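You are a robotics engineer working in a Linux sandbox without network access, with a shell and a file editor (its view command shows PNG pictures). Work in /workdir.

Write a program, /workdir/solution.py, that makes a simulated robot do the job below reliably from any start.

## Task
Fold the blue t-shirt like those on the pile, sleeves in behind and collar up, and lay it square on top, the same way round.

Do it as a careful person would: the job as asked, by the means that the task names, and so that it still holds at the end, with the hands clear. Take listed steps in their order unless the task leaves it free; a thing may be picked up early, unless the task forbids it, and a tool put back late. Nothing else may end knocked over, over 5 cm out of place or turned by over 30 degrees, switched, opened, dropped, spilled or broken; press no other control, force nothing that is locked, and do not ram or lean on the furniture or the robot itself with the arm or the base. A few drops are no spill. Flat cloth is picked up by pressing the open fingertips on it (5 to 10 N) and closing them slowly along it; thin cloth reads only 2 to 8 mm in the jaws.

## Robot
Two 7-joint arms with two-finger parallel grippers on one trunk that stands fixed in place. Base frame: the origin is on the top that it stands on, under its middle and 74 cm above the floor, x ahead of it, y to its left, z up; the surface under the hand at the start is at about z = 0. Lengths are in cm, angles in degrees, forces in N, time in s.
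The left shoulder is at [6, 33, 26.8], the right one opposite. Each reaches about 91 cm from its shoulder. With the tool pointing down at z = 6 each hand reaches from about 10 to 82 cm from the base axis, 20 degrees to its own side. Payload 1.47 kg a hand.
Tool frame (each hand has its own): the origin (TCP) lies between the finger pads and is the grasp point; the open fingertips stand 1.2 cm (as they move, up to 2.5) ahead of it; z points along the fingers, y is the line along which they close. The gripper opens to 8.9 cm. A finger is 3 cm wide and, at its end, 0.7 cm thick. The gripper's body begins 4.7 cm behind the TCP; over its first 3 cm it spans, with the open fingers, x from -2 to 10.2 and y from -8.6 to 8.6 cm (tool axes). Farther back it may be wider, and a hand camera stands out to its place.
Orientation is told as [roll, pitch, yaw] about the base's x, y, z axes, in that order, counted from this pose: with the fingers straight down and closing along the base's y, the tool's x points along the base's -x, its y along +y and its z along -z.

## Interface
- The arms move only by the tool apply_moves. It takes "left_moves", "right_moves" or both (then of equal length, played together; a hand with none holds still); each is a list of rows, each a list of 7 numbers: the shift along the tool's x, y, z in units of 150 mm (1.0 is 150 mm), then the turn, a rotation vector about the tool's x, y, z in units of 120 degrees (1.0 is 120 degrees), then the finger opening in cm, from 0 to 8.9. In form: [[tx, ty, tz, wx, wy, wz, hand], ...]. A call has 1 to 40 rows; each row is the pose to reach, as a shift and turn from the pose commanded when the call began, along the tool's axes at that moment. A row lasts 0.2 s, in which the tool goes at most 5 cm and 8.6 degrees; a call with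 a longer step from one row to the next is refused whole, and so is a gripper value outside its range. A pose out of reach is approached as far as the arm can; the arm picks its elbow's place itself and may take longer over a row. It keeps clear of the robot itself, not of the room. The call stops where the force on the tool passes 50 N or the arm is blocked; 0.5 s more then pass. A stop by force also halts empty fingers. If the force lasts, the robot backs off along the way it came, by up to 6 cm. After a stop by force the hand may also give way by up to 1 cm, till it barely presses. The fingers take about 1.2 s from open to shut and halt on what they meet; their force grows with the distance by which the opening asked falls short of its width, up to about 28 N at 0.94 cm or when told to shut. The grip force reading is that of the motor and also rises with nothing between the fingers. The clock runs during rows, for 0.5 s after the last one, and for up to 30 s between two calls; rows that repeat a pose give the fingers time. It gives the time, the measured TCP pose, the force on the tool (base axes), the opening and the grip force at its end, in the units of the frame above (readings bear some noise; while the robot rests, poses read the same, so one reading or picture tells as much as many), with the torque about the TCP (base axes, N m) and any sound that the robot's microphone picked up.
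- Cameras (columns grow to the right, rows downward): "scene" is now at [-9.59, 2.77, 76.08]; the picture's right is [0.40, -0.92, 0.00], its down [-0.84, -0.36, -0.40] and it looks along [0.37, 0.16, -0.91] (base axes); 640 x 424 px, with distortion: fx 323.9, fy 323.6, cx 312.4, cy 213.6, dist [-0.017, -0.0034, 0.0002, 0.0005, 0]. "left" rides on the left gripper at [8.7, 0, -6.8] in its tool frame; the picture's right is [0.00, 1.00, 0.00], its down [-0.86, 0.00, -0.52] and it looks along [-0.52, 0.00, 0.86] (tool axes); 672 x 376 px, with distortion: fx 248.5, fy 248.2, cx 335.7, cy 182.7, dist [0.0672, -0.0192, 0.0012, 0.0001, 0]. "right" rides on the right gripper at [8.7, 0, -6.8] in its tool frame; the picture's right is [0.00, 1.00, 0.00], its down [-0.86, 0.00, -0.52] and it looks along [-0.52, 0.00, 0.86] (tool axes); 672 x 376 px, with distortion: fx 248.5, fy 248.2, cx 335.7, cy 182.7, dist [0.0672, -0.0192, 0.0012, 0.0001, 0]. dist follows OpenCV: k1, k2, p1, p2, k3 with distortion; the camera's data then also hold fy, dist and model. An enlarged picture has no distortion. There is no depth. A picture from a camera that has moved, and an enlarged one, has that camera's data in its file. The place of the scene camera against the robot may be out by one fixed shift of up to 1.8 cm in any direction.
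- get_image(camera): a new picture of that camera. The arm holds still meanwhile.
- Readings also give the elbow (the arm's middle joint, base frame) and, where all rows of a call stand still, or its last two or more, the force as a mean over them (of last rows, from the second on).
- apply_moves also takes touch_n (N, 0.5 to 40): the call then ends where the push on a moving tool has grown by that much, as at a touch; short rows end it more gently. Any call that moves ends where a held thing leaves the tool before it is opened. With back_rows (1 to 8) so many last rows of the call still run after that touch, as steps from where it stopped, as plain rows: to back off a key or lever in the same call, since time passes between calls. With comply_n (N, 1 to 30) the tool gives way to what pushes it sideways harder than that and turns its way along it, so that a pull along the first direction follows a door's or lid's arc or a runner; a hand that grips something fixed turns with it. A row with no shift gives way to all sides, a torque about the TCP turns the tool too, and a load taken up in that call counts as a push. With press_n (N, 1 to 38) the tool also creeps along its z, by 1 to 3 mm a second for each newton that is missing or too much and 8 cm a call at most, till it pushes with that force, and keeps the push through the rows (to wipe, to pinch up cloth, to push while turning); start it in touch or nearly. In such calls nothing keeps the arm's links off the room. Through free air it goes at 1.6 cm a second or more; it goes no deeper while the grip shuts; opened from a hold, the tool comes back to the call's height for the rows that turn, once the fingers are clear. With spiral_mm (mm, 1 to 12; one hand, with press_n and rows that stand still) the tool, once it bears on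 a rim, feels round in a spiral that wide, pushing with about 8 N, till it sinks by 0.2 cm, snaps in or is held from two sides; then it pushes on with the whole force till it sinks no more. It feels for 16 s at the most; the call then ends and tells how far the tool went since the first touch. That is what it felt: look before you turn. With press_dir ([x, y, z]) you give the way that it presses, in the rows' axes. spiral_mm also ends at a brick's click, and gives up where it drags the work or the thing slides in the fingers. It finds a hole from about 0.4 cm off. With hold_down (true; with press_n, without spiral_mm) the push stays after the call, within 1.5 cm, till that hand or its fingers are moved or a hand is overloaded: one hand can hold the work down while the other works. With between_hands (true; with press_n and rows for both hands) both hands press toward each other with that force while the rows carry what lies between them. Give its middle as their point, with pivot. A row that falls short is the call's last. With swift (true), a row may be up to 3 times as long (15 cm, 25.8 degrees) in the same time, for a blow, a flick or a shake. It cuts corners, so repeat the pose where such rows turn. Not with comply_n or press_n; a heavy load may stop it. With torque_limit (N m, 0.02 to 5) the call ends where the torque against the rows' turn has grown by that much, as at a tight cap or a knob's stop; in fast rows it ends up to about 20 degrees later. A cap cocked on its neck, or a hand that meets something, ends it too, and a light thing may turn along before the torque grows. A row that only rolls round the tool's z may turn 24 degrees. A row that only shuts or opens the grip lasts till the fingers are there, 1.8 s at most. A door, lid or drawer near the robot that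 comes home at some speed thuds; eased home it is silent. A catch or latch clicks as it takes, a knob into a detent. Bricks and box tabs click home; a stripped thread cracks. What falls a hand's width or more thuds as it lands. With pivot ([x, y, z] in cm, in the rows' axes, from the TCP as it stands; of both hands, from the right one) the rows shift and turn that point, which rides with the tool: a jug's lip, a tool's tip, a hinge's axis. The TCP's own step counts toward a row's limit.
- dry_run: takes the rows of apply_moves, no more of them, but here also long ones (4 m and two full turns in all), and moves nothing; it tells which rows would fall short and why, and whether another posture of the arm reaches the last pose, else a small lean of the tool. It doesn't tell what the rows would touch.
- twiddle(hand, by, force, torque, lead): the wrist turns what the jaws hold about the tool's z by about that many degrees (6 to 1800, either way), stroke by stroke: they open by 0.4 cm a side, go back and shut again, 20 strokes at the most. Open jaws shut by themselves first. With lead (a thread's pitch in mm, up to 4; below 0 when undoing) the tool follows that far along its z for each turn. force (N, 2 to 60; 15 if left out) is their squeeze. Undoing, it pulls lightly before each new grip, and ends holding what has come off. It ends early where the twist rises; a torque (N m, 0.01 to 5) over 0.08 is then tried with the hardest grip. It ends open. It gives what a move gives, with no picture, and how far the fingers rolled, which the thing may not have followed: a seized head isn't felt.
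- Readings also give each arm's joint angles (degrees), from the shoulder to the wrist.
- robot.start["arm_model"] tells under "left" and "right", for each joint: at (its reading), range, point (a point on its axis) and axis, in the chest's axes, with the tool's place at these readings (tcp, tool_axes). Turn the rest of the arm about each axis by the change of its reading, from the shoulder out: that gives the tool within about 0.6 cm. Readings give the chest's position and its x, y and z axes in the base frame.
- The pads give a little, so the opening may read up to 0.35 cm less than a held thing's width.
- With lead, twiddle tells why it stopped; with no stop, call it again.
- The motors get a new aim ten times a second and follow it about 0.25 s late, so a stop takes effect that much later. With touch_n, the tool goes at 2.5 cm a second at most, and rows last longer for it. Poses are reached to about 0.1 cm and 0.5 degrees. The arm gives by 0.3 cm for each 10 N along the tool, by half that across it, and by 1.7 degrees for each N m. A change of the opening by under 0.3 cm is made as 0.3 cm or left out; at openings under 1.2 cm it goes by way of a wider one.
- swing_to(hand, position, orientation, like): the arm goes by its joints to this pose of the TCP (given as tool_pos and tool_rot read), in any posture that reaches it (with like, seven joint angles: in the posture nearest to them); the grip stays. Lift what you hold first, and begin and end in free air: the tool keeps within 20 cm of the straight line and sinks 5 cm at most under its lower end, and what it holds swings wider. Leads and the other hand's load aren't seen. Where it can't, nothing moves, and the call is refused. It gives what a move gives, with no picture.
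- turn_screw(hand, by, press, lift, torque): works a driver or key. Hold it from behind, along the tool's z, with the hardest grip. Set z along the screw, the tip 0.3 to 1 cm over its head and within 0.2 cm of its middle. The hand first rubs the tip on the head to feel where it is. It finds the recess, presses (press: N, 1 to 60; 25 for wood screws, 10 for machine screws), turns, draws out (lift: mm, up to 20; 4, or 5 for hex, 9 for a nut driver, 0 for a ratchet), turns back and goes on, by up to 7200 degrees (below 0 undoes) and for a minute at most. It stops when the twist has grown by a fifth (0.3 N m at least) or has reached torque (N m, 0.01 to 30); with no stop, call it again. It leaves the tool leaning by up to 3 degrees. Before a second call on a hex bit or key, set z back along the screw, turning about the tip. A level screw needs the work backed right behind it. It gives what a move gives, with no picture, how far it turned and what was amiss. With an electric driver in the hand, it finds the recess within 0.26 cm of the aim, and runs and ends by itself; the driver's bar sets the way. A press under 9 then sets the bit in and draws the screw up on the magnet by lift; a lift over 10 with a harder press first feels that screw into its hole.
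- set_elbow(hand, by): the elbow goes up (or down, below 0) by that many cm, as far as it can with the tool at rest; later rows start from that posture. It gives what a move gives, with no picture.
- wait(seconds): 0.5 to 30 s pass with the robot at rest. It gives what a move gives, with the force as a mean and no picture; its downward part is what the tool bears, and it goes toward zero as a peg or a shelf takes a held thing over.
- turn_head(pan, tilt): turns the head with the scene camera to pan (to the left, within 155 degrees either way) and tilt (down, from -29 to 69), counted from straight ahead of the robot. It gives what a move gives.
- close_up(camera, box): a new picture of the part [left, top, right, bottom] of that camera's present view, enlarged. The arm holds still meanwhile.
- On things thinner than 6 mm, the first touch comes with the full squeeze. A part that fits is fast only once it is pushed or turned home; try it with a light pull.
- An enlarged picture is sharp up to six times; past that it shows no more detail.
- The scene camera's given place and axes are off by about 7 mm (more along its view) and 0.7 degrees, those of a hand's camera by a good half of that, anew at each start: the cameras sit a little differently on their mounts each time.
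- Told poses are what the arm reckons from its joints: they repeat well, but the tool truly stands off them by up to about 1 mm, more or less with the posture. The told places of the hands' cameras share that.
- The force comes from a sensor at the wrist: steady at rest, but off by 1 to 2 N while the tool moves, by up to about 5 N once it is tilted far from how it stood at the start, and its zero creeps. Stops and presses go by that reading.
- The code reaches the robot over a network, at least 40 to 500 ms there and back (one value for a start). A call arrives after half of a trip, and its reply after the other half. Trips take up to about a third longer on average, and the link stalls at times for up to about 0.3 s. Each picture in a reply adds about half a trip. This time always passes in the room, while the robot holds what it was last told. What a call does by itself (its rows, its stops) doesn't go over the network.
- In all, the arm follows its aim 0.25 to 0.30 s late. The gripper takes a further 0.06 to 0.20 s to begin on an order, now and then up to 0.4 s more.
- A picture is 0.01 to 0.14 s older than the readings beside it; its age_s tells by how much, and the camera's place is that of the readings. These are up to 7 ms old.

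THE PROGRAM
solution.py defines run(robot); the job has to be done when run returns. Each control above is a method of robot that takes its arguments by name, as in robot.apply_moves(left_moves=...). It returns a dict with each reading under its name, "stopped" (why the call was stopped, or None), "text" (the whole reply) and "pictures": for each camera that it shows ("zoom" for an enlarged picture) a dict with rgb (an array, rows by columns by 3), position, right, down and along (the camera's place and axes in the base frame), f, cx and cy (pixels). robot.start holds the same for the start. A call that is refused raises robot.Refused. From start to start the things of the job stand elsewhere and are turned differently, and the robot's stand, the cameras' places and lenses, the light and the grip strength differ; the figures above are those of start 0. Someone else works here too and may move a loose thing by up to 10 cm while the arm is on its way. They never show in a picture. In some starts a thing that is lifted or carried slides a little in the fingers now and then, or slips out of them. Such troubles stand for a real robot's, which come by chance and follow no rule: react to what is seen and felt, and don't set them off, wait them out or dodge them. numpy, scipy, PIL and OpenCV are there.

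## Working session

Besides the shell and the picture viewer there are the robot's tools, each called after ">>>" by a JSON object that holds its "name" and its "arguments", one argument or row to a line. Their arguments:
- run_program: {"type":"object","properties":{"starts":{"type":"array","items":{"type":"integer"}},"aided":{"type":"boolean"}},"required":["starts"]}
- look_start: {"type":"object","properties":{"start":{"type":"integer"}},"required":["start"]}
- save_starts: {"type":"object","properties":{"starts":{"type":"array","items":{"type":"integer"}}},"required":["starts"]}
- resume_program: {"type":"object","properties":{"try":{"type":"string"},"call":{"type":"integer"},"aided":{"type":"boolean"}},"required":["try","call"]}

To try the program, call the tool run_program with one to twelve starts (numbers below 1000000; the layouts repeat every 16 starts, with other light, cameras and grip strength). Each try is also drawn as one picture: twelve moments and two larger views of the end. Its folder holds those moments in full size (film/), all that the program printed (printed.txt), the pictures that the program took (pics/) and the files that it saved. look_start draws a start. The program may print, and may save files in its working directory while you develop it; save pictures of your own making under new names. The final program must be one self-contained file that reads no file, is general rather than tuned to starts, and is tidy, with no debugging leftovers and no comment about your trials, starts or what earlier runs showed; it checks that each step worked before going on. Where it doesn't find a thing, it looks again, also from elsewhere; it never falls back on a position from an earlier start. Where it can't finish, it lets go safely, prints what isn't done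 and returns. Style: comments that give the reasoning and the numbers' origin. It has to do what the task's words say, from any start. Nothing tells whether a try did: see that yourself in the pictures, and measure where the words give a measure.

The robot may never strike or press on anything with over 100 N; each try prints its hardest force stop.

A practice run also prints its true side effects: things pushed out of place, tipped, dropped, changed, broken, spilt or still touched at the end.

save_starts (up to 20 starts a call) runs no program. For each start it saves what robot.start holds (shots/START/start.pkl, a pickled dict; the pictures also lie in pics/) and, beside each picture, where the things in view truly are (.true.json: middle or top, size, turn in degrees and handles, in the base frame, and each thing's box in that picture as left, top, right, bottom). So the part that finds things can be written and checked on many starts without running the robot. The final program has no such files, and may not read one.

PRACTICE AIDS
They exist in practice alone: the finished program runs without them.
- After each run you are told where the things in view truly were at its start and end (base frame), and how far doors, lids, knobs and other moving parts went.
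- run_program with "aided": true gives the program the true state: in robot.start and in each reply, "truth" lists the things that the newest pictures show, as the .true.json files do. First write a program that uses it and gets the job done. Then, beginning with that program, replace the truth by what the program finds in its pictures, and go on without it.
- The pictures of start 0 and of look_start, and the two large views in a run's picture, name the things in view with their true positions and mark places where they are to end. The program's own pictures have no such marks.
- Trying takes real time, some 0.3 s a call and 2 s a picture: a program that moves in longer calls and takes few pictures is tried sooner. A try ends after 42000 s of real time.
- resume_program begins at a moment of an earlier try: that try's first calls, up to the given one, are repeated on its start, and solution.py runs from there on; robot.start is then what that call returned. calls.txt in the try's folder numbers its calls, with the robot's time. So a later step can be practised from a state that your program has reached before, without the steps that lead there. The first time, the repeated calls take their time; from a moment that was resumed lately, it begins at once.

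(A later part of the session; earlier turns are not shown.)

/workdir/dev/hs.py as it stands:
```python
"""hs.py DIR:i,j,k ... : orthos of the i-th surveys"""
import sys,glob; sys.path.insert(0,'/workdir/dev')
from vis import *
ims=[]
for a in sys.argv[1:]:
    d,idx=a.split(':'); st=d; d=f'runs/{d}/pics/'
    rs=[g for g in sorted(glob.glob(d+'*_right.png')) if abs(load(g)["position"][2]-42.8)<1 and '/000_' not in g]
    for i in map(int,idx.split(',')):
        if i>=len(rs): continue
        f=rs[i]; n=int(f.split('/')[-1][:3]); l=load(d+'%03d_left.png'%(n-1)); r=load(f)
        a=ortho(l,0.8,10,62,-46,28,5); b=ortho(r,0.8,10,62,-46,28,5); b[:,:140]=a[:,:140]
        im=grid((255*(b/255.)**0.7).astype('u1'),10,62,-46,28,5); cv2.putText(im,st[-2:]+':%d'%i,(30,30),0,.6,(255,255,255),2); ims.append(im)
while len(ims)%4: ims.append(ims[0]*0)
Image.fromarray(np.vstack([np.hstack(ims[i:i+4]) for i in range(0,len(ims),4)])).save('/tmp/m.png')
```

```bash
cd /workdir; rm -f /tmp/m.png /tmp/e.png; python3 dev/eu.py 039; cat runs/039_*/printed.txt | sort | uniq -c
```

```text
      left n/m/f | right n/m/f | far l/m/r | neck l/r
119 [ 14.3  13.8  13.4 -14.1 -13.8 -13.8  17.6  17.6  17.7 -17.9 -17.7] LxW 35.5 x 27.7 over -0.0 short 1.0 | end 35.5 x 27.8
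120 [ 14.5  13.6  12.5 -14.1 -14.2 -13.9  19.8  18.5  17.6 -16.3 -16.5] LxW 35.0 x 27.6 over 1.2 short 2.3 | end 34.6 x 27.5
121 no packet IndexError('list index out of range')
122 [ 14.4  14.2  13.5 -13.7 -13.9 -14.2  18.4  18.1  18.3 -18.2 -17.6] LxW 36.1 x 28.0 over 0.1 short 1.0 | end 36.0 x 28.0
123 [ 14.6  14.2  13.5 -13.5 -13.5 -14.2  18.6  17.8  18.2 -17.7 -17.3] LxW 35.7 x 27.8 over 0.3 short 1.3 | end 35.7 x 27.9
124 [ 14.9  14.6  13.3 -13.8 -13.7 -14.4  19.5  18.5  17.9 -17.8 -18.2] LxW 36.6 x 28.3 over 0.9 short 1.0 | end 36.6 x 28.1
125 [ 14.3  14.1  13.5 -14.9 -14.2 -14.1  19.7  18.5  17.7 -18.1 -17.1] LxW 36.2 x 28.3 over 1.1 short 1.5 | end 36.1 x 28.3
126 [ 14.6  14.4  13.4 -14.1 -13.6 -14.1  18.6  18.2  18.3 -18.3 -17.6] LxW 36.3 x 28.0 over 0.3 short 1.0 | end 36.1 x 27.9
127 [ 14.1  14.2  13.4 -13.9 -13.6 -14.1  20.3  19.7  17.9 -17.2 -16.9] LxW 36.4 x 27.7 over 1.7 short 1.7 | end 36.4 x 27.7
128 [ 15.7  14.9  13.7 -14.3 -14.2 -14.1  18.8  18.1  17.7 -17.9 -17.6] LxW 36.0 x 29.0 over 1.4 short 1.0 | end 36.0 x 29.0
129 [ 14.3  14.1  13.4 -13.6 -13.5 -13.8  18.7  18.4  17.7 -18.2 -17.3] LxW 36.0 x 27.6 over 0.1 short 1.3 | end 35.5 x 27.6
130 [ 14.1  14.1  13.6 -13.6 -13.4 -13.6  18.4  17.8  17.7 -17.8 -17.2] LxW 35.5 x 27.4 over -0.2 short 1.4 | end 35.2 x 27.3
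mean [ 14.5  14.2  13.4 -14.0 -13.8 -14.0  19.0  18.3  17.9 -17.8 -17.4] 
sd   [0.5 0.3 0.3 0.4 0.3 0.2 0.7 0.5 0.2 0.5 0.4] 
bare [ 14.0  13.6  13.3 -13.8 -13.6 -13.5  17.6  17.7  17.3 -17.4 -17.2]
      1 Not done: the shirt is not folded and not on the pile.
     11 The shirt lies folded on the pile.
      5 Trouble: the shoulders do not lie flat.
```

View /tmp/m.png

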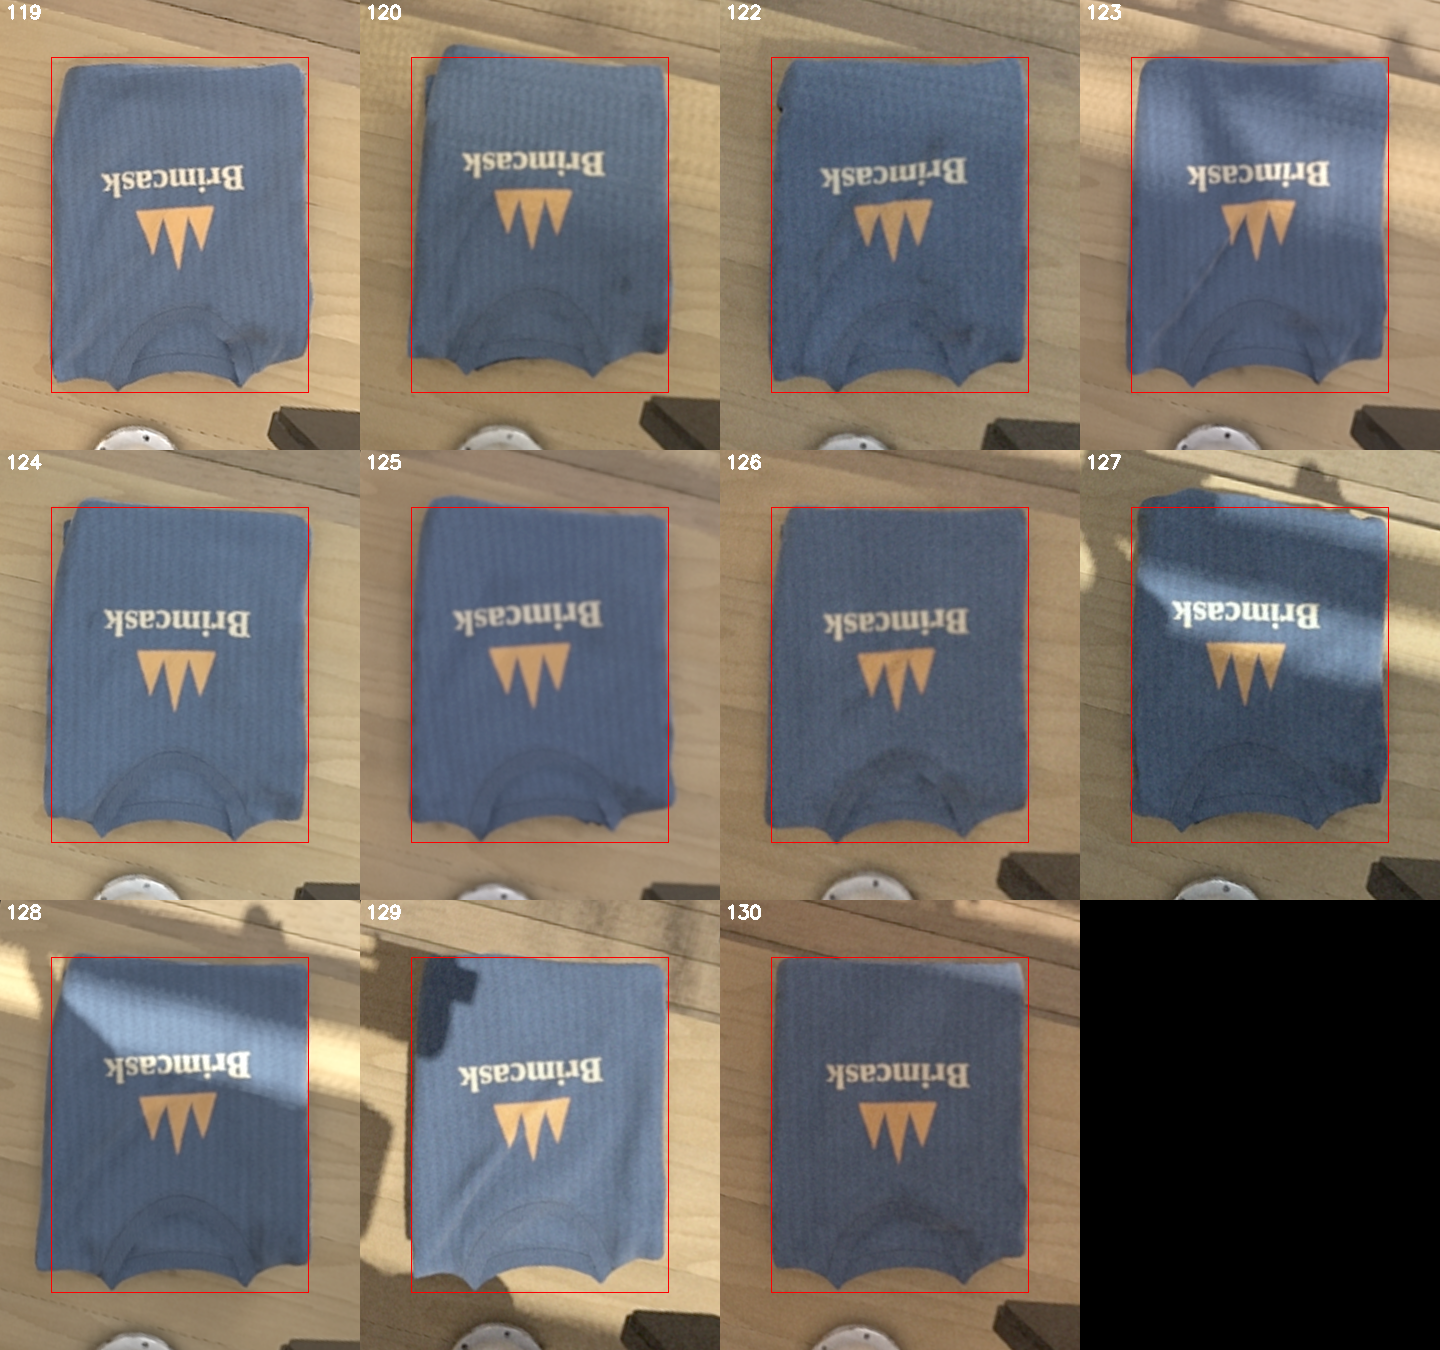

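```bash
cd /workdir; sed -n 14,48p runs/039_start121/calls.txt | tr '\n' ';'; ls runs/039_start121/pics | grep png | tr '\n' ' '; ls runs/039_start121/film | tr '\n' ' '; rm -f /tmp/m.png; python3 dev/hs.py 039_start121:0,1,2,3
```

```text
14 33.4 s apply_moves;15 33.6 s get_image;16 33.9 s get_image;17 34.1 s get_image;18 37.6 s apply_moves;19 37.8 s get_image;20 39.0 s apply_moves;21 40.9 s apply_moves;22 43.4 s apply_moves;23 50.3 s apply_moves;24 53.5 s wait;25 57.8 s apply_moves;26 57.9 s get_image;27 61.8 s apply_moves;28 64.7 s apply_moves;29 68.0 s apply_moves;30 68.1 s get_image;31 68.4 s get_image;32 68.7 s get_image;33 72.9 s apply_moves;34 73.0 s get_image;35 74.4 s apply_moves;36 76.3 s apply_moves;37 82.0 s apply_moves;38 87.1 s apply_moves;39 89.7 s wait;40 94.4 s apply_moves;41 97.1 s apply_moves;42 100.3 s apply_moves;43 100.5 s get_image;44 100.8 s get_image;45 101.0 s get_image;46 101.3 s get_image;47 101.6 s get_image;48 101.9 s get_image;000_left.png 000_right.png 000_scene.png 006_scene.png 007_left.png 008_right.png 010_scene.png 019_scene.png 020_left.png 021_right.png 023_scene.png 033_scene.png 038_scene.png 039_left.png 040_right.png 042_scene.png 055_scene.png 056_left.png 057_right.png 058_scene.png 059_left.png 060_right.png 061_scene.png 062_left.png 063_right.png 064_scene.png 065_left.png 066_right.png 067_scene.png 068_left.png 069_right.png 00_0s.png 01_13s.png 02_22s.png 03_34s.png 04_43s.png 05_58s.png 06_68s.png 07_82s.png 08_94s.png 09_100s.png 10_103s.png 11_105s.png 
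```

View /tmp/m.png

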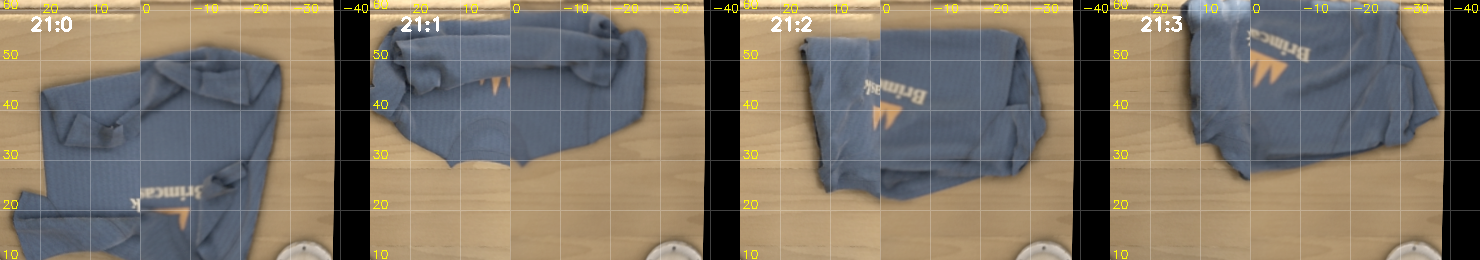

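View /workdir/runs/039_start121/film.png

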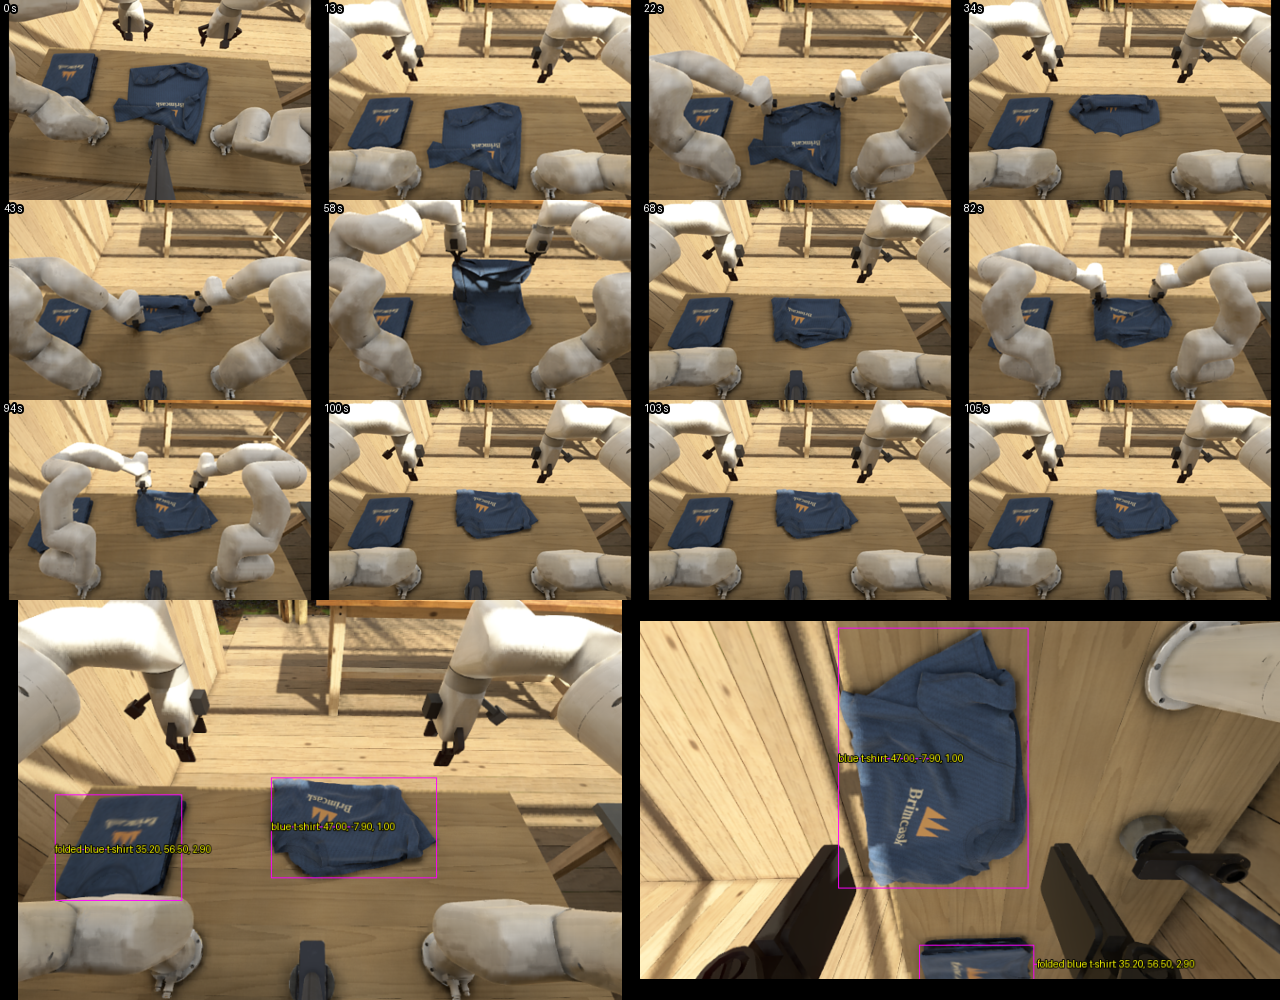

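```bash
cd /workdir; wc -l dev/final.py; md5sum solution.py; ls runs | tail -15; ls runs/039_start121 runs/039_start121/pics; cat runs/039_start121/printed.txt | head -50; cat dev/args.py
```

```text
925 dev/final.py
d76d50c6df3aaf731e2729cb9e7edf5c  solution.py
038_start118
038_start97
038_start99
039_start119
039_start120
039_start121
039_start122
039_start123
039_start124
039_start125
039_start126
039_start127
039_start128
039_start129
039_start130
runs/039_start121:
calls.txt
film
film.png
pics
printed.txt
solution.py

runs/039_start121/pics:
000_left.json
000_left.png
000_right.json
000_right.png
000_scene.json
000_scene.png
006_scene.json
006_scene.png
007_left.json
007_left.png
008_right.json
008_right.png
010_scene.json
010_scene.png
019_scene.json
019_scene.png
020_left.json
020_left.png
021_right.json
021_right.png
023_scene.json
023_scene.png
033_scene.json
033_scene.png
038_scene.json
038_scene.png
039_left.json
039_left.png
040_right.json
040_right.png
042_scene.json
042_scene.png
055_scene.json
055_scene.png
056_left.json
056_left.png
057_right.json
057_right.png
058_scene.json
058_scene.png
059_left.json
059_left.png
060_right.json
060_right.png
061_scene.json
061_scene.png
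062_left.json
062_left.png
063_right.json
063_right.png
064_scene.json
064_scene.png
065_left.json
065_left.png
066_right.json
066_right.png
067_scene.json
067_scene.png
068_left.json
068_left.png
069_right.json
069_right.png
Trouble: the shoulders do not lie flat.
Trouble: the shoulders do not lie flat.
Trouble: the shoulders do not lie flat.
Trouble: the shoulders do not lie flat.
Trouble: the shoulders do not lie flat.
Not done: the shirt is not folded and not on the pile.
"""args.py RUNDIR...: replays the recorded pictures through the program to get the arguments of lay_on_pile"""
import sys, glob, numpy as np; sys.path.insert(0,'/workdir/dev')
from kin import *; from vis import load
for d in sys.argv[1:]:
    ns={}; exec(open('/workdir/dev/final.py').read(),ns)
    P=[f for f in sorted(glob.glob(d+'/pics/*.png')) if '/000_' not in f and 'zoom' not in f]
    class M(Mock):
        def get_image(s,camera):
            r=s.rep(); f=P.pop(0); assert camera in f,(camera,f); r['pictures']={camera:load(f)}; return r
    m=M(1,None,verbose=False); r0=m.rep
    def rep():
        r=r0()
        for h in('left','right'): r[h+'_width']=max(m.w[h],0.6)
        return r
    m.rep=rep
    def lay(self,start,along):
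        calls=[l.split() for l in open(d+'/calls.txt')]; n=len([f for f in glob.glob(d+'/pics/*.png') if '/000_' not in f])-len(P)
        c=[c for c in calls if c[-1]=='get_image'][n-1]; prev=calls[calls.index(c)-1]
        print('    %s: (%r, %r, %r),  # %s call %s'%(prev[1],np.round(start,3).tolist(),{k:round(float(v),3) for k,v in along.items()},np.round(self.pile.frame,3).tolist(),d,prev[0])); raise SystemExit
    ns['Job'].lay_on_pile=lay
    try: ns['Job'](m).work()
    except SystemExit: pass
```

```bash
cd /workdir; sed -n 1,520p dev/final.py
```

```text
"""Fold the blue t-shirt, sleeves behind and collar up, and lay it square on the pile.

The cloth keeps no crease, so a packet that is folded first and carried afterwards falls
open. Each fold is therefore made by hanging the shirt from two pinches and laying it down
along a path that turns back on itself, and the last folds are made on the pile itself:

1. Shake out: the shirt is lifted by its far corners and laid down with the shoulders flat.
2. Half fold: it is lifted by the shoulders and laid down with the lower half under the chest.
3. The right arm cannot reach the pile, so the left hand slides the pile next to the shirt.
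4. Side folds: the shirt is lifted along its right fold line and laid on the pile so that
   both sides, with the sleeves, end up underneath.
5. The left hand slides the pile back to where it stood.

Before each step the robot looks and does whatever is due next, so a step that went wrong, or
that somebody undid, is simply done again.

Lengths are in cm, angles in degrees. A "frame" is (x, y, heading). In the frame of a shirt or
of the pile, u runs from the collar toward the hem and v to the left of that. The shirt's frame
starts between its neck points, the pile's frame at its middle.
"""
from itertools import zip_longest

import cv2
import numpy as np
from scipy import ndimage, optimize
from scipy.spatial.transform import Rotation

# ------------------------------------------------------------------ the robot

HANDS = ('left', 'right')
SIDE = {'left': 1.0, 'right': -1.0}
SHOULDER = {'left': np.array([6.0, 33.0]), 'right': np.array([6.0, -33.0])}
SHOULDER_Z = 26.8
WRIST_BACK, WRIST_ASIDE = 25.0, 7.6         # the wrist's centre from the TCP, by the arm model
TIP = 2.4                                   # shut fingertips stand this far ahead of the TCP
OPEN = 8.9
DOWN = np.diag([-1.0, 1.0, -1.0])           # tool axes at orientation [0, 0, 0]
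OUTWARD = {'left': 270.0, 'right': 90.0}    # yaws with the cameras outside, looking inward
ACROSS = 180.0                              # yaw with the jaws closing along y, wrist in mid-range

# ------------------------------------------------------------------ the things

# The shirt's top edge, (u, v): shoulder, neck point, back of the neck, and the same again.
TOP_EDGE = [(5.0, -19), (1.7, -9.2), (0, -7.3), (1.5, -5), (2.2, 0), (1.5, 5), (0, 7.3), (1.7, 9.2), (5.0, 19)]
SHIRT_LENGTH = 65.8         # neck points to hem, less the 1.5 that the bend of a fold takes up
PILE_SIZE = np.array([35.0, 27.5])          # as the camera sees it
PILE_HALF = np.array([18.6, 14.3])          # as the fingers feel it
PILE_TOP = 3.9              # two shirts of 2 cm
FOLD = PILE_HALF[1]         # the side folds lie this far from the shirt's middle

# ------------------------------------------------------------------ the half fold

HEM_U = 6.8                 # where the hem has to end under the chest for a packet 36.3 long
HANG_X = 19.5               # the hem lands 5 beyond the hands, and so HEM_U from the middle of NECK_X

# The half-folded shirt lies where both hands reach its right fold line, and the pile is
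# brought just clear of its left sleeve. Turned by 10 degrees, the pile's near end leaves the
# right wrist room to pass the left upper arm.
SHIRT_Y = -9.0
NECK_X = (16.0, 20.5)       # nearer is too close to the right arm's foot, farther is off the table
WORK = np.array([37.5, 35.5, 10.0])

# ------------------------------------------------------------------ the side folds
# From the pinches, 37 cm of cloth hang down to the shirt's left edge: 28.5 for the top of the
# packet and its bend, 8.5 for the flap. Heights are above the pile, places are its v.
# An edge that is set down plumb may buckle to either side; one that trails always folds inward.
CARRY_HEIGHT = 39.0         # the edge swings clear and only the sleeve brushes the pile
TOUCH_V, TOUCH_HEIGHT = 7.0, 36.0           # the edge is down, some cm short of its place
TURN_V, TURN_HEIGHT = 17.5, 32.0            # it has been trailed to its place, 8.5 from the left fold
SKEW = 2.8                  # the doubled far end is stiffer and trails more: its hand goes farther
TAUT = 1.3                  # the hands part by this much, which takes up what the pinches gathered
FAR_INSET = 3.3             # half fold to far pinch: a finger's width; more would curl into a pleat


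class Trouble(Exception):
    """A step did not work out."""


# ------------------------------------------------------------------ plane geometry

def unit(degrees):
    return np.array([np.cos(np.radians(degrees)), np.sin(np.radians(degrees))])


def bearing(vector):
    return float(np.degrees(np.arctan2(vector[1], vector[0])))


def wrap(degrees, period=360.0):
    return (degrees + period / 2) % period - period / 2


def place(points, frame):
    """Points (u, v) of a frame, in the base frame."""
    points = np.asarray(points, float)
    return np.asarray(frame[:2]) + points[..., :1] * unit(frame[2]) + points[..., 1:] * unit(frame[2] + 90)


def local(points, frame):
    """Points of the base frame as (u, v) of a frame."""
    offset = np.asarray(points, float) - np.asarray(frame[:2])
    return np.stack([offset @ unit(frame[2]), offset @ unit(frame[2] + 90)], -1)


def polyline(corners):
    """Points 1 cm apart along a line through the corners."""
    corners = np.asarray(corners, float)
    run_up = np.r_[0, np.cumsum(np.linalg.norm(np.diff(corners, axis=0), axis=1))]
    stations = np.linspace(0, run_up[-1], int(run_up[-1]) + 1)
    return np.stack([np.interp(stations, run_up, corners[:, i]) for i in (0, 1)], -1)


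def shifts(reach, spacing):
    """A square grid of shifts round zero."""
    steps = np.arange(-reach, reach + spacing / 2, spacing)
    return np.stack(np.meshgrid(steps, steps), -1).reshape(-1, 2)


# ------------------------------------------------------------------ seeing
# Pictures are redrawn on a map of the table, and all measuring is done on masks of that map.

PX = 4.0                                    # map cells per cm
MAP_X, MAP_Y = (-12.0, 72.0), (-62.0, 110.0)
GRID = np.stack(np.meshgrid(np.arange(*MAP_X, 1 / PX), np.arange(*MAP_Y, 1 / PX), indexing='ij'), -1)


def top_view(pic, z):
    """The picture redrawn on the map, as if everything in it lay at height z."""
    rays = np.dstack([GRID, np.full(GRID.shape[:2], z)]) - np.asarray(pic['position'])
    depth = rays @ np.asarray(pic['along'])
    x, y = (rays @ np.asarray(pic[axis]) / np.maximum(depth, 1e-3) for axis in ('right', 'down'))
    r2 = x * x + y * y
    k1, k2, p1, p2, k3 = pic.get('dist', np.zeros(5))
    gain = 1 + r2 * (k1 + r2 * (k2 + r2 * k3))
    column = pic['f'] * (x * gain + 2 * p1 * x * y + p2 * (r2 + 2 * x * x)) + pic['cx']
    row = pic.get('fy', pic['f']) * (y * gain + p1 * (r2 + 2 * y * y) + 2 * p2 * x * y) + pic['cy']
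    ahead = (depth > 1) & (r2 < 2.8)        # far outside the picture the lens formula folds back
    return cv2.remap(pic['rgb'], np.where(ahead, column, -9).astype('f4'), np.where(ahead, row, -9).astype('f4'),
                     cv2.INTER_LINEAR)


def blue_in(pic, z):
    """Mask of the blue cloth. Blue against red is the same in sun and shade, and judging it
    against the wood cancels the camera's colour cast: grey things read about 0.2 above the
    wood, the cloth about 0.45."""
    colour = cv2.GaussianBlur(top_view(pic, z).astype('f4'), (0, 0), 0.8)
    blueness = (colour[..., 2] - colour[..., 0]) / (colour[..., 2] + colour[..., 0] + 20)
    wood = blueness[blueness < -0.12]
    if not wood.size:
        raise Trouble('a camera does not see the table')
    return blueness > max(np.median(wood) + 0.32, 0.01)


def disc(radius):
    cells = 2 * int(round(radius * PX)) + 1
    return cv2.getStructuringElement(cv2.MORPH_ELLIPSE, (cells, cells))


def shrunk(mask, by):
    return cv2.erode(mask.astype('u1'), disc(by)) > 0


def grown(mask, by):
    return cv2.dilate(mask.astype('u1'), disc(by)) > 0


def patches(mask, neck=0.25):
    """Filled patches of at least 150 cm2, the largest first, parted where they are joined by
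    no more than twice `neck`."""
    labels, _ = ndimage.label(shrunk(mask, neck))
    cores = [labels == i for i, size in enumerate(np.bincount(labels.ravel())) if i and size > 150 * PX ** 2]
    filled = [ndimage.binary_fill_holes(grown(core, 2.5 * neck) & mask) for core in cores]
    return sorted(filled, key=np.sum, reverse=True)


def rim_of(mask):
    return GRID[mask & ~ndimage.binary_erosion(mask)]


def depth_in(mask):
    """A function that tells how far points lie inside the mask's rim (below 0 outside)."""
    field = ndimage.distance_transform_edt(mask) - ndimage.distance_transform_edt(~mask)
    field = (field - 0.5 * np.sign(field)) / PX

    def depth(points):
        cells = (np.asarray(points, float) - GRID[0, 0]) * PX
        values = ndimage.map_coordinates(field, cells.reshape(-1, 2).T, order=1, mode='nearest')
        return values.reshape(cells.shape[:-1])
    return depth


def strip(mask, frame, v):
    """The u of all the mask's points along the line at v."""
    points = local(GRID[mask], frame)
    u = points[np.abs(points[:, 1] - v) < 1.0, 0]
    if not u.size:
        raise Trouble('the cloth is not where it should be')
    return u


def fit_outline(mask, outline, inner, headings, origins=None):
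    """Lays a known outline on the mask's rim, with the point `inner` on the cloth.
    Gives the frame and the mean miss."""
    depth = depth_in(mask)

    def miss(frame, at=np.zeros((1, 2))):
        off_rim = np.minimum(np.abs(depth(at[:, None] + place(outline, frame))), 2.5).mean(-1)
        return off_rim + 2.0 * (depth(at + place(inner, frame)) < 1)

    rim, guesses = rim_of(mask)[::3], []
    for heading in headings:
        at = rim - place(outline[len(outline) // 2], (0, 0, heading)) if origins is None else origins
        guesses.append(np.r_[at[miss((0, 0, heading), at).argmin()], heading])
    guess = min(guesses, key=lambda frame: miss(frame)[0])
    simplex = guess + np.vstack([np.zeros(3), np.diag([0.7, 0.7, 2.0])])
    best = optimize.minimize(lambda frame: miss(frame)[0], guess, method='Nelder-Mead',
                             options={'initial_simplex': simplex, 'xatol': 0.03, 'fatol': 0.002})
    return best.x, float(best.fun)


def find_collar(shirt):
    """The shirt's frame, if its collar and shoulders lie flat toward the robot; else None.
    A flat top edge fits to a map cell or so; a tucked one misses by twice that."""
    frame, miss = fit_outline(shirt, polyline(TOP_EDGE), (8, 0), range(-30, 31, 5))
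    return frame if miss < 0.45 else None


def box_around(mask):
    """The smallest rectangle round a patch: its frame, heading away from the robot, and size."""
    rim = rim_of(mask)
    heading = wrap(cv2.minAreaRect(rim.astype('f4'))[2], 90)
    points = local(rim, (0, 0, heading))
    middle = place((points.max(0) + points.min(0)) / 2, (0, 0, heading))
    return np.r_[middle, heading], np.ptp(points, axis=0) + 1 / PX


def has_half_size(shirt):
    """Whether it is as large as a half-folded shirt, rumpled or not: no more than 2.5 longer than
    the pile's shirts, and 45 wide plus what the sleeves add."""
    length, width = box_around(shirt)[1]
    return 25 < length < 2 * PILE_HALF[0] + 2.5 and 42 < width < 64


def nearest_pinch(collar):
    """The least u at which the right hand can stand on the right fold line. Nearer than 19.2 to
    its own foot, the elbow is folded to its stop."""
    line = polyline([(0, -FOLD), (30, -FOLD)])
    too_near = np.linalg.norm(place(line, collar) - SHOULDER['right'], axis=1) < 19.2
    return line[too_near, 0].max(initial=0) + 0.5


def is_in_place(collar):
    """Whether a half-folded shirt lies where the side folds can start."""
    return (abs(collar[2]) < 8 and abs(collar[1] - SHIRT_Y) < 3.5
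            and collar[0] < NECK_X[1] + 2 and nearest_pinch(collar) < 10)


def is_tucked(shirt, collar):
    """Whether it is too short. The side folds add 1 cm, and then it has to be within 2.5 of the pile."""
    return np.mean([strip(shirt, collar, v).max() for v in (-FOLD, 0, FOLD)]) < 2 * PILE_HALF[0] - 3.5


def print_middle(patch, blue, frame):
    """The middle (u, v) of the print on a shirt's chest; None if no print shows."""
    ink = GRID[shrunk(patch, 1.5) & ~blue]
    return local(ink, frame).mean(0) if len(ink) > 15 * PX ** 2 else None


def shift_of(patch, mask):
    """How far a patch has moved in a newer mask. Parts of its rim that an arm hides miss
    by the same capped amount at every shift, so they do not count."""
    tried = shifts(12, 1.0)
    miss = np.minimum(np.abs(depth_in(mask)(tried[:, None] + rim_of(patch)[::4])), 1.5).mean(-1)
    return np.linalg.norm(tried[miss.argmin()])


# ------------------------------------------------------------------ moving

def attitude(yaw, lean):
    """Tool axes: fingers down and turned by yaw, then their tips swung toward the level vector
    `lean` by its length in degrees."""
    swing = Rotation.from_rotvec(np.radians([lean[1], -lean[0], 0.0]))
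    return (swing * Rotation.from_euler('z', yaw, degrees=True)).as_matrix() @ DOWN


def easy_lean(hand, point):
    """The least lean that keeps the wrist where the arm is at ease. Far out or high up, the
    fingers point outward, so that the wrist stays some cm within the 65 that the arm spans.
    Close in they point inward, which keeps the elbow off the wall behind the robot."""
    out = np.asarray(point[:2], float) - SHOULDER[hand]
    radius, z = np.linalg.norm(out), point[2]
    sin, cos = np.sin(np.radians(np.arange(66))), np.cos(np.radians(np.arange(66)))
    span = np.hypot(radius - WRIST_BACK * sin - WRIST_ASIDE * cos,
                    z + WRIST_BACK * cos - WRIST_ASIDE * sin - SHOULDER_Z)
    outward = np.argmin(np.maximum(span, np.interp(z, [3, 60], [59, 62.5])))
    too_near = max(0.0, np.interp(z, [3, 15, 40, 55], [29, 34, 34, 26]) - radius)
    inward = min(32.0, 2.2 * too_near) if z < 56 else 0.0   # 2.2 degrees move the wrist by 1 cm
    return out / radius * (outward - inward)


def pose(hand, point, yaw, lean=None):
    """(place, axes) with the TCP at the point."""
    point = np.asarray(point, float)
    return point, attitude(yaw, easy_lean(hand, point) if lean is None else lean)


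def held(hand, point, yaw, lean=None):
    """(place, axes) with the shut fingertips, and so the cloth in them, at the point."""
    axes = pose(hand, np.add(point, (0, 0, TIP)), yaw, lean)[1]
    return np.asarray(point, float) - TIP * axes[:, 2], axes


def abreast(half_span):
    """Gives a maker of legs for two hands that hold the shirt side by side, with 0.6 of slack
    each to spare the grips."""
    def leg(x, z, y=SHIRT_Y, lean=None, **more):
        poses = {hand: held(hand, (x, y + (half_span - 0.6) * SIDE[hand], z), ACROSS, lean) for hand in HANDS}
        return {**poses, **more}
    return leg


class Arms:
    """Moves through poses of the base frame, on top of the robot's relative rows."""

    def __init__(self, robot):
        self.robot = robot
        self.state = robot.start
        self.jaw = {hand: robot.start[hand + '_width'] for hand in HANDS}

    def call(self, control, **arguments):
        try:
            reply = getattr(self.robot, control)(**arguments)
        except self.robot.Refused as refusal:
            raise Trouble(f'{control} was refused: {refusal}') from None
        if 'left_tool_pos' in reply:
            self.state = reply
        return reply

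    def picture(self, camera):
        return self.call('get_image', camera=camera)['pictures'][camera]

    def at(self, hand):
        return np.array(self.state[hand + '_tool_pos'], float)

    def axes(self, hand):
        return Rotation.from_euler('xyz', self.state[hand + '_tool_rot'], degrees=True).as_matrix() @ DOWN

    def yaw(self, hand):
        """The hand's yaw, counted within the range that its wrist can turn through."""
        turn = self.axes(hand) @ DOWN.T
        middle = 195 - 35 * SIDE[hand]
        return middle + wrap(bearing((turn[0, 0] + turn[1, 1], turn[1, 0] - turn[0, 1])) - middle)

    def width(self, hand):
        return self.state[hand + '_width']

    def holds(self, hand):
        """Empty jaws shut to 0; one ply of cloth reads 0.2."""
        return self.jaw[hand] == 0 and self.width(hand) > 0.12

    def move(self, *legs, smooth=1, **options):
        """Goes through legs, each a dict of hand -> (place, axes, jaw), where what is None or
        left out stays as it is. A leg may also give its 'step' (cm a row) or its least number
        of 'rows'. With smooth, each row is the mean of so many, which rounds the corners and
        keeps hanging cloth from swinging. Gives the reason if the move ended early."""
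        hands = [hand for hand in HANDS if any(hand in leg for leg in legs)]
        now = {hand: (self.at(hand), self.axes(hand), self.jaw[hand]) for hand in hands}
        tracks = {hand: [now[hand]] * (smooth - 1) for hand in hands}
        for leg in legs:
            goal = {hand: [old if new is None else new for old, new in zip_longest(now[hand], leg.get(hand, ()))]
                    for hand in hands}
            way = {hand: goal[hand][0] - now[hand][0] for hand in hands}
            spin = {hand: Rotation.from_matrix(goal[hand][1] @ now[hand][1].T).as_rotvec() for hand in hands}
            rows = int(np.ceil(max(leg.get('rows', 1),      # a row may go 5 cm and 8.6 degrees
                                   *(np.linalg.norm(way[hand]) / leg.get('step', 4.6) for hand in hands),
                                   *(np.degrees(np.linalg.norm(spin[hand])) / 8.0 for hand in hands))))
            for hand in hands:
                point, axes, jaw = now[hand]
                tracks[hand] += [(point + part * way[hand], Rotation.from_rotvec(part * spin[hand]).as_matrix() @ axes,
                                  jaw + part * (goal[hand][2] - jaw)) for part in np.arange(1, rows + 1) / rows]
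            now = goal
        for hand in hands:
            track = tracks[hand] + [now[hand]] * (smooth - 1)
            windows = (zip(*track[i:i + smooth]) for i in range(len(track) - smooth + 1))
            tracks[hand] = [(np.mean(points, axis=0), Rotation.from_matrix(axes).mean().as_matrix(), jaws[-1])
                            for points, axes, jaws in windows]
        return self.play(tracks, **options)

    def play(self, tracks, **options):
        for first in range(0, max(map(len, tracks.values())), 40):
            moves = {}
            for hand, track in tracks.items():
                origin, back = self.at(hand), self.axes(hand).T
                moves[hand + '_moves'] = [[*(back @ (point - origin) / 15).tolist(),
                                           *(Rotation.from_matrix(back @ axes).as_rotvec(degrees=True) / 120).tolist(),
                                           float(np.clip(jaw, 0, OPEN))]
                                          for point, axes, jaw in track[first:first + 40]]
            reply = self.call('apply_moves', **moves, **options)
            self.jaw.update({hand: moves[hand + '_moves'][-1][6] for hand in tracks})
            if reply['stopped'] or 'out of reach' in reply['text']:
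                return reply['stopped'] or 'out of reach'
        return None

    def go(self, *legs, **options):
        """A move that has to run to its end."""
        reason = self.move(*legs, **options)
        if reason:
            raise Trouble(f'a move ended early ({reason})')

    def travel(self, goals, jaw=None):
        """Goes to hand -> (place, yaw). The pose half way makes the wrist turn the way it can."""
        self.go({hand: (*pose(hand, (self.at(hand) + point) / 2, (self.yaw(hand) + yaw) / 2), jaw)
                 for hand, (point, yaw) in goals.items()},
                {hand: pose(hand, point, yaw) for hand, (point, yaw) in goals.items()})

    def swing(self, hand, point, yaw, lean=None):
        """Goes by the joints, into the posture with the elbow straight above the arm's line.
        Rows let the elbow drift, toward the wall or the other arm; this sets it right again."""
        point, axes = pose(hand, point, yaw, lean)
        out = bearing(point[:2] - SHOULDER[hand])
        roll = float(np.clip(SIDE[hand] * (yaw - 180 - out), -170, 170))
        posture = [-SIDE[hand] * out, -15, 0, 120, 0, 70, roll]
        reply = self.call('swing_to', hand=hand, position=point.tolist(), like=posture,
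                          orientation=Rotation.from_matrix(axes @ DOWN.T).as_euler('xyz', degrees=True).tolist())
        if np.linalg.norm(self.at(hand) - point) > 2:
            raise Trouble(f'the {hand} arm did not get through ({reply["stopped"]})')

    @staticmethod
    def perch(hand):
        """Where a hand is out of the way and its camera sees its half of the table."""
        return np.array([42, 27 * SIDE[hand], 36]), OUTWARD[hand]

    def park(self, hands=HANDS):
        away = [hand for hand in hands if np.linalg.norm(self.at(hand) - self.perch(hand)[0]) > 1 or self.jaw[hand] < 8]
        if away:
            self.travel({hand: self.perch(hand) for hand in away}, OPEN)
        for hand in away:
            if abs(self.state[hand + '_joint angles'][2]) > 12:     # the elbow has drifted
                self.swing(hand, *self.perch(hand))


# ------------------------------------------------------------------ the pile

class Pile:
    """Finds the pile with the left hand's camera and slides it with the left hand."""

    def __init__(self, arms):
        self.arms = arms
        self.home = self.frame = self.outline = self.ink = None
        self.away = False
        self.rim_z = PILE_TOP - 0.4

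    def look(self, near, side=1):
        """Looks down on a place: (the patches nearest to it first, the mask of blue). The camera
        rides 6 cm to one side of the hand; at this height the pile fits between the fingers."""
        self.arms.swing('left', (max(36, near[0] + 4), near[1] - side, 44), ACROSS + 90 * side, (0, 19 * side))
        blue = blue_in(self.arms.picture('left'), self.rim_z)
        found = patches(blue & (GRID[..., 1] > near[1] - 30), neck=1.0)
        found.sort(key=lambda patch: np.linalg.norm(GRID[patch].mean(0) - near[:2]))
        return found, blue

    def find(self):
        """Searches the table left of the robot for a blue rectangle of the pile's size."""
        places = [(30, 60), (30, 76), (36, 46)]
        for _ in range(6):
            if not places:
                break
            near = np.array(places.pop(0), float)
            found, blue = self.look(near)
            for patch in found:
                frame, size = box_around(patch)
                if abs(frame[1] - near[1]) > 7 and frame[1] > 35:   # at a slant its sides show: look from above
                    places.insert(0, frame[:2])
                    break
                if np.abs(size - PILE_SIZE).max() < 3:
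                    self.ink = print_middle(patch, blue, frame)     # it lies in the half away from the collar
                    if self.ink is not None and self.ink[0] < -1:
                        raise Trouble("the pile's collars point away from the robot")
                    self.home = self.frame = frame
                    self.outline = local(rim_of(patch)[::4], frame)
                    return
        raise Trouble('the pile was not found')

    def sight(self, near, side):
        """The pile's frame by its outline, up to 15 cm and 25 degrees from `near`; or None."""
        for patch in self.look(near, side)[0][:1]:
            frame, miss = fit_outline(patch, self.outline, (0, 0), near[2] + np.arange(-25, 26, 5),
                                      near[:2] + shifts(15, 1.5))
            if miss < 0.5:
                return frame
        return None

    def track(self, near):
        """Finds the pile again after a push, if need be from further places."""
        for shift, side in (((0, 0, 0), 1), ((0, 0, 0), -1), ((0, 10, 0), 1), ((0, -10, 0), 1)):
            frame = self.sight(near + shift, side)
            if frame is not None:
                self.frame = frame
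                return
        raise Trouble('the pile was not found again')

    def pinpoint(self):
        """With the hand turned round, the error of the camera's mounting points the other way,
        so the mean of the two sightings is free of it."""
        other = self.sight(self.frame, -1)
        if other is not None:
            self.frame = (self.frame + other) / 2 if np.linalg.norm((other - self.frame)[:2]) < 3 else other

    def push(self, goal):
        """Slides the pile to a frame with the open fingers against one side, low enough to meet
        the bottom shirt. The fingers push on the line through its middle; a lever of 160 cm2 times
        the turn per cm (the pile's spread about its middle, squared) steers it on the way."""
        arms, start = self.arms, self.frame
        way = local(goal[:2], (*start[:2], (start[2] + goal[2]) / 2))
        axis = int(abs(way[1]) > abs(way[0]))
        inward = np.eye(2)[axis] * np.sign(way[axis])
        lever = np.clip(160 * np.radians(goal[2] - start[2]) / way[axis], -3, 3)
        spot = (-0.6, 0) - way / abs(way[axis]) * PILE_HALF[axis] + lever * np.array([1, -1])
        spot[axis] = -inward[axis] * (PILE_HALF[axis] + 1.5)        # 1.5 is half a finger's width
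```

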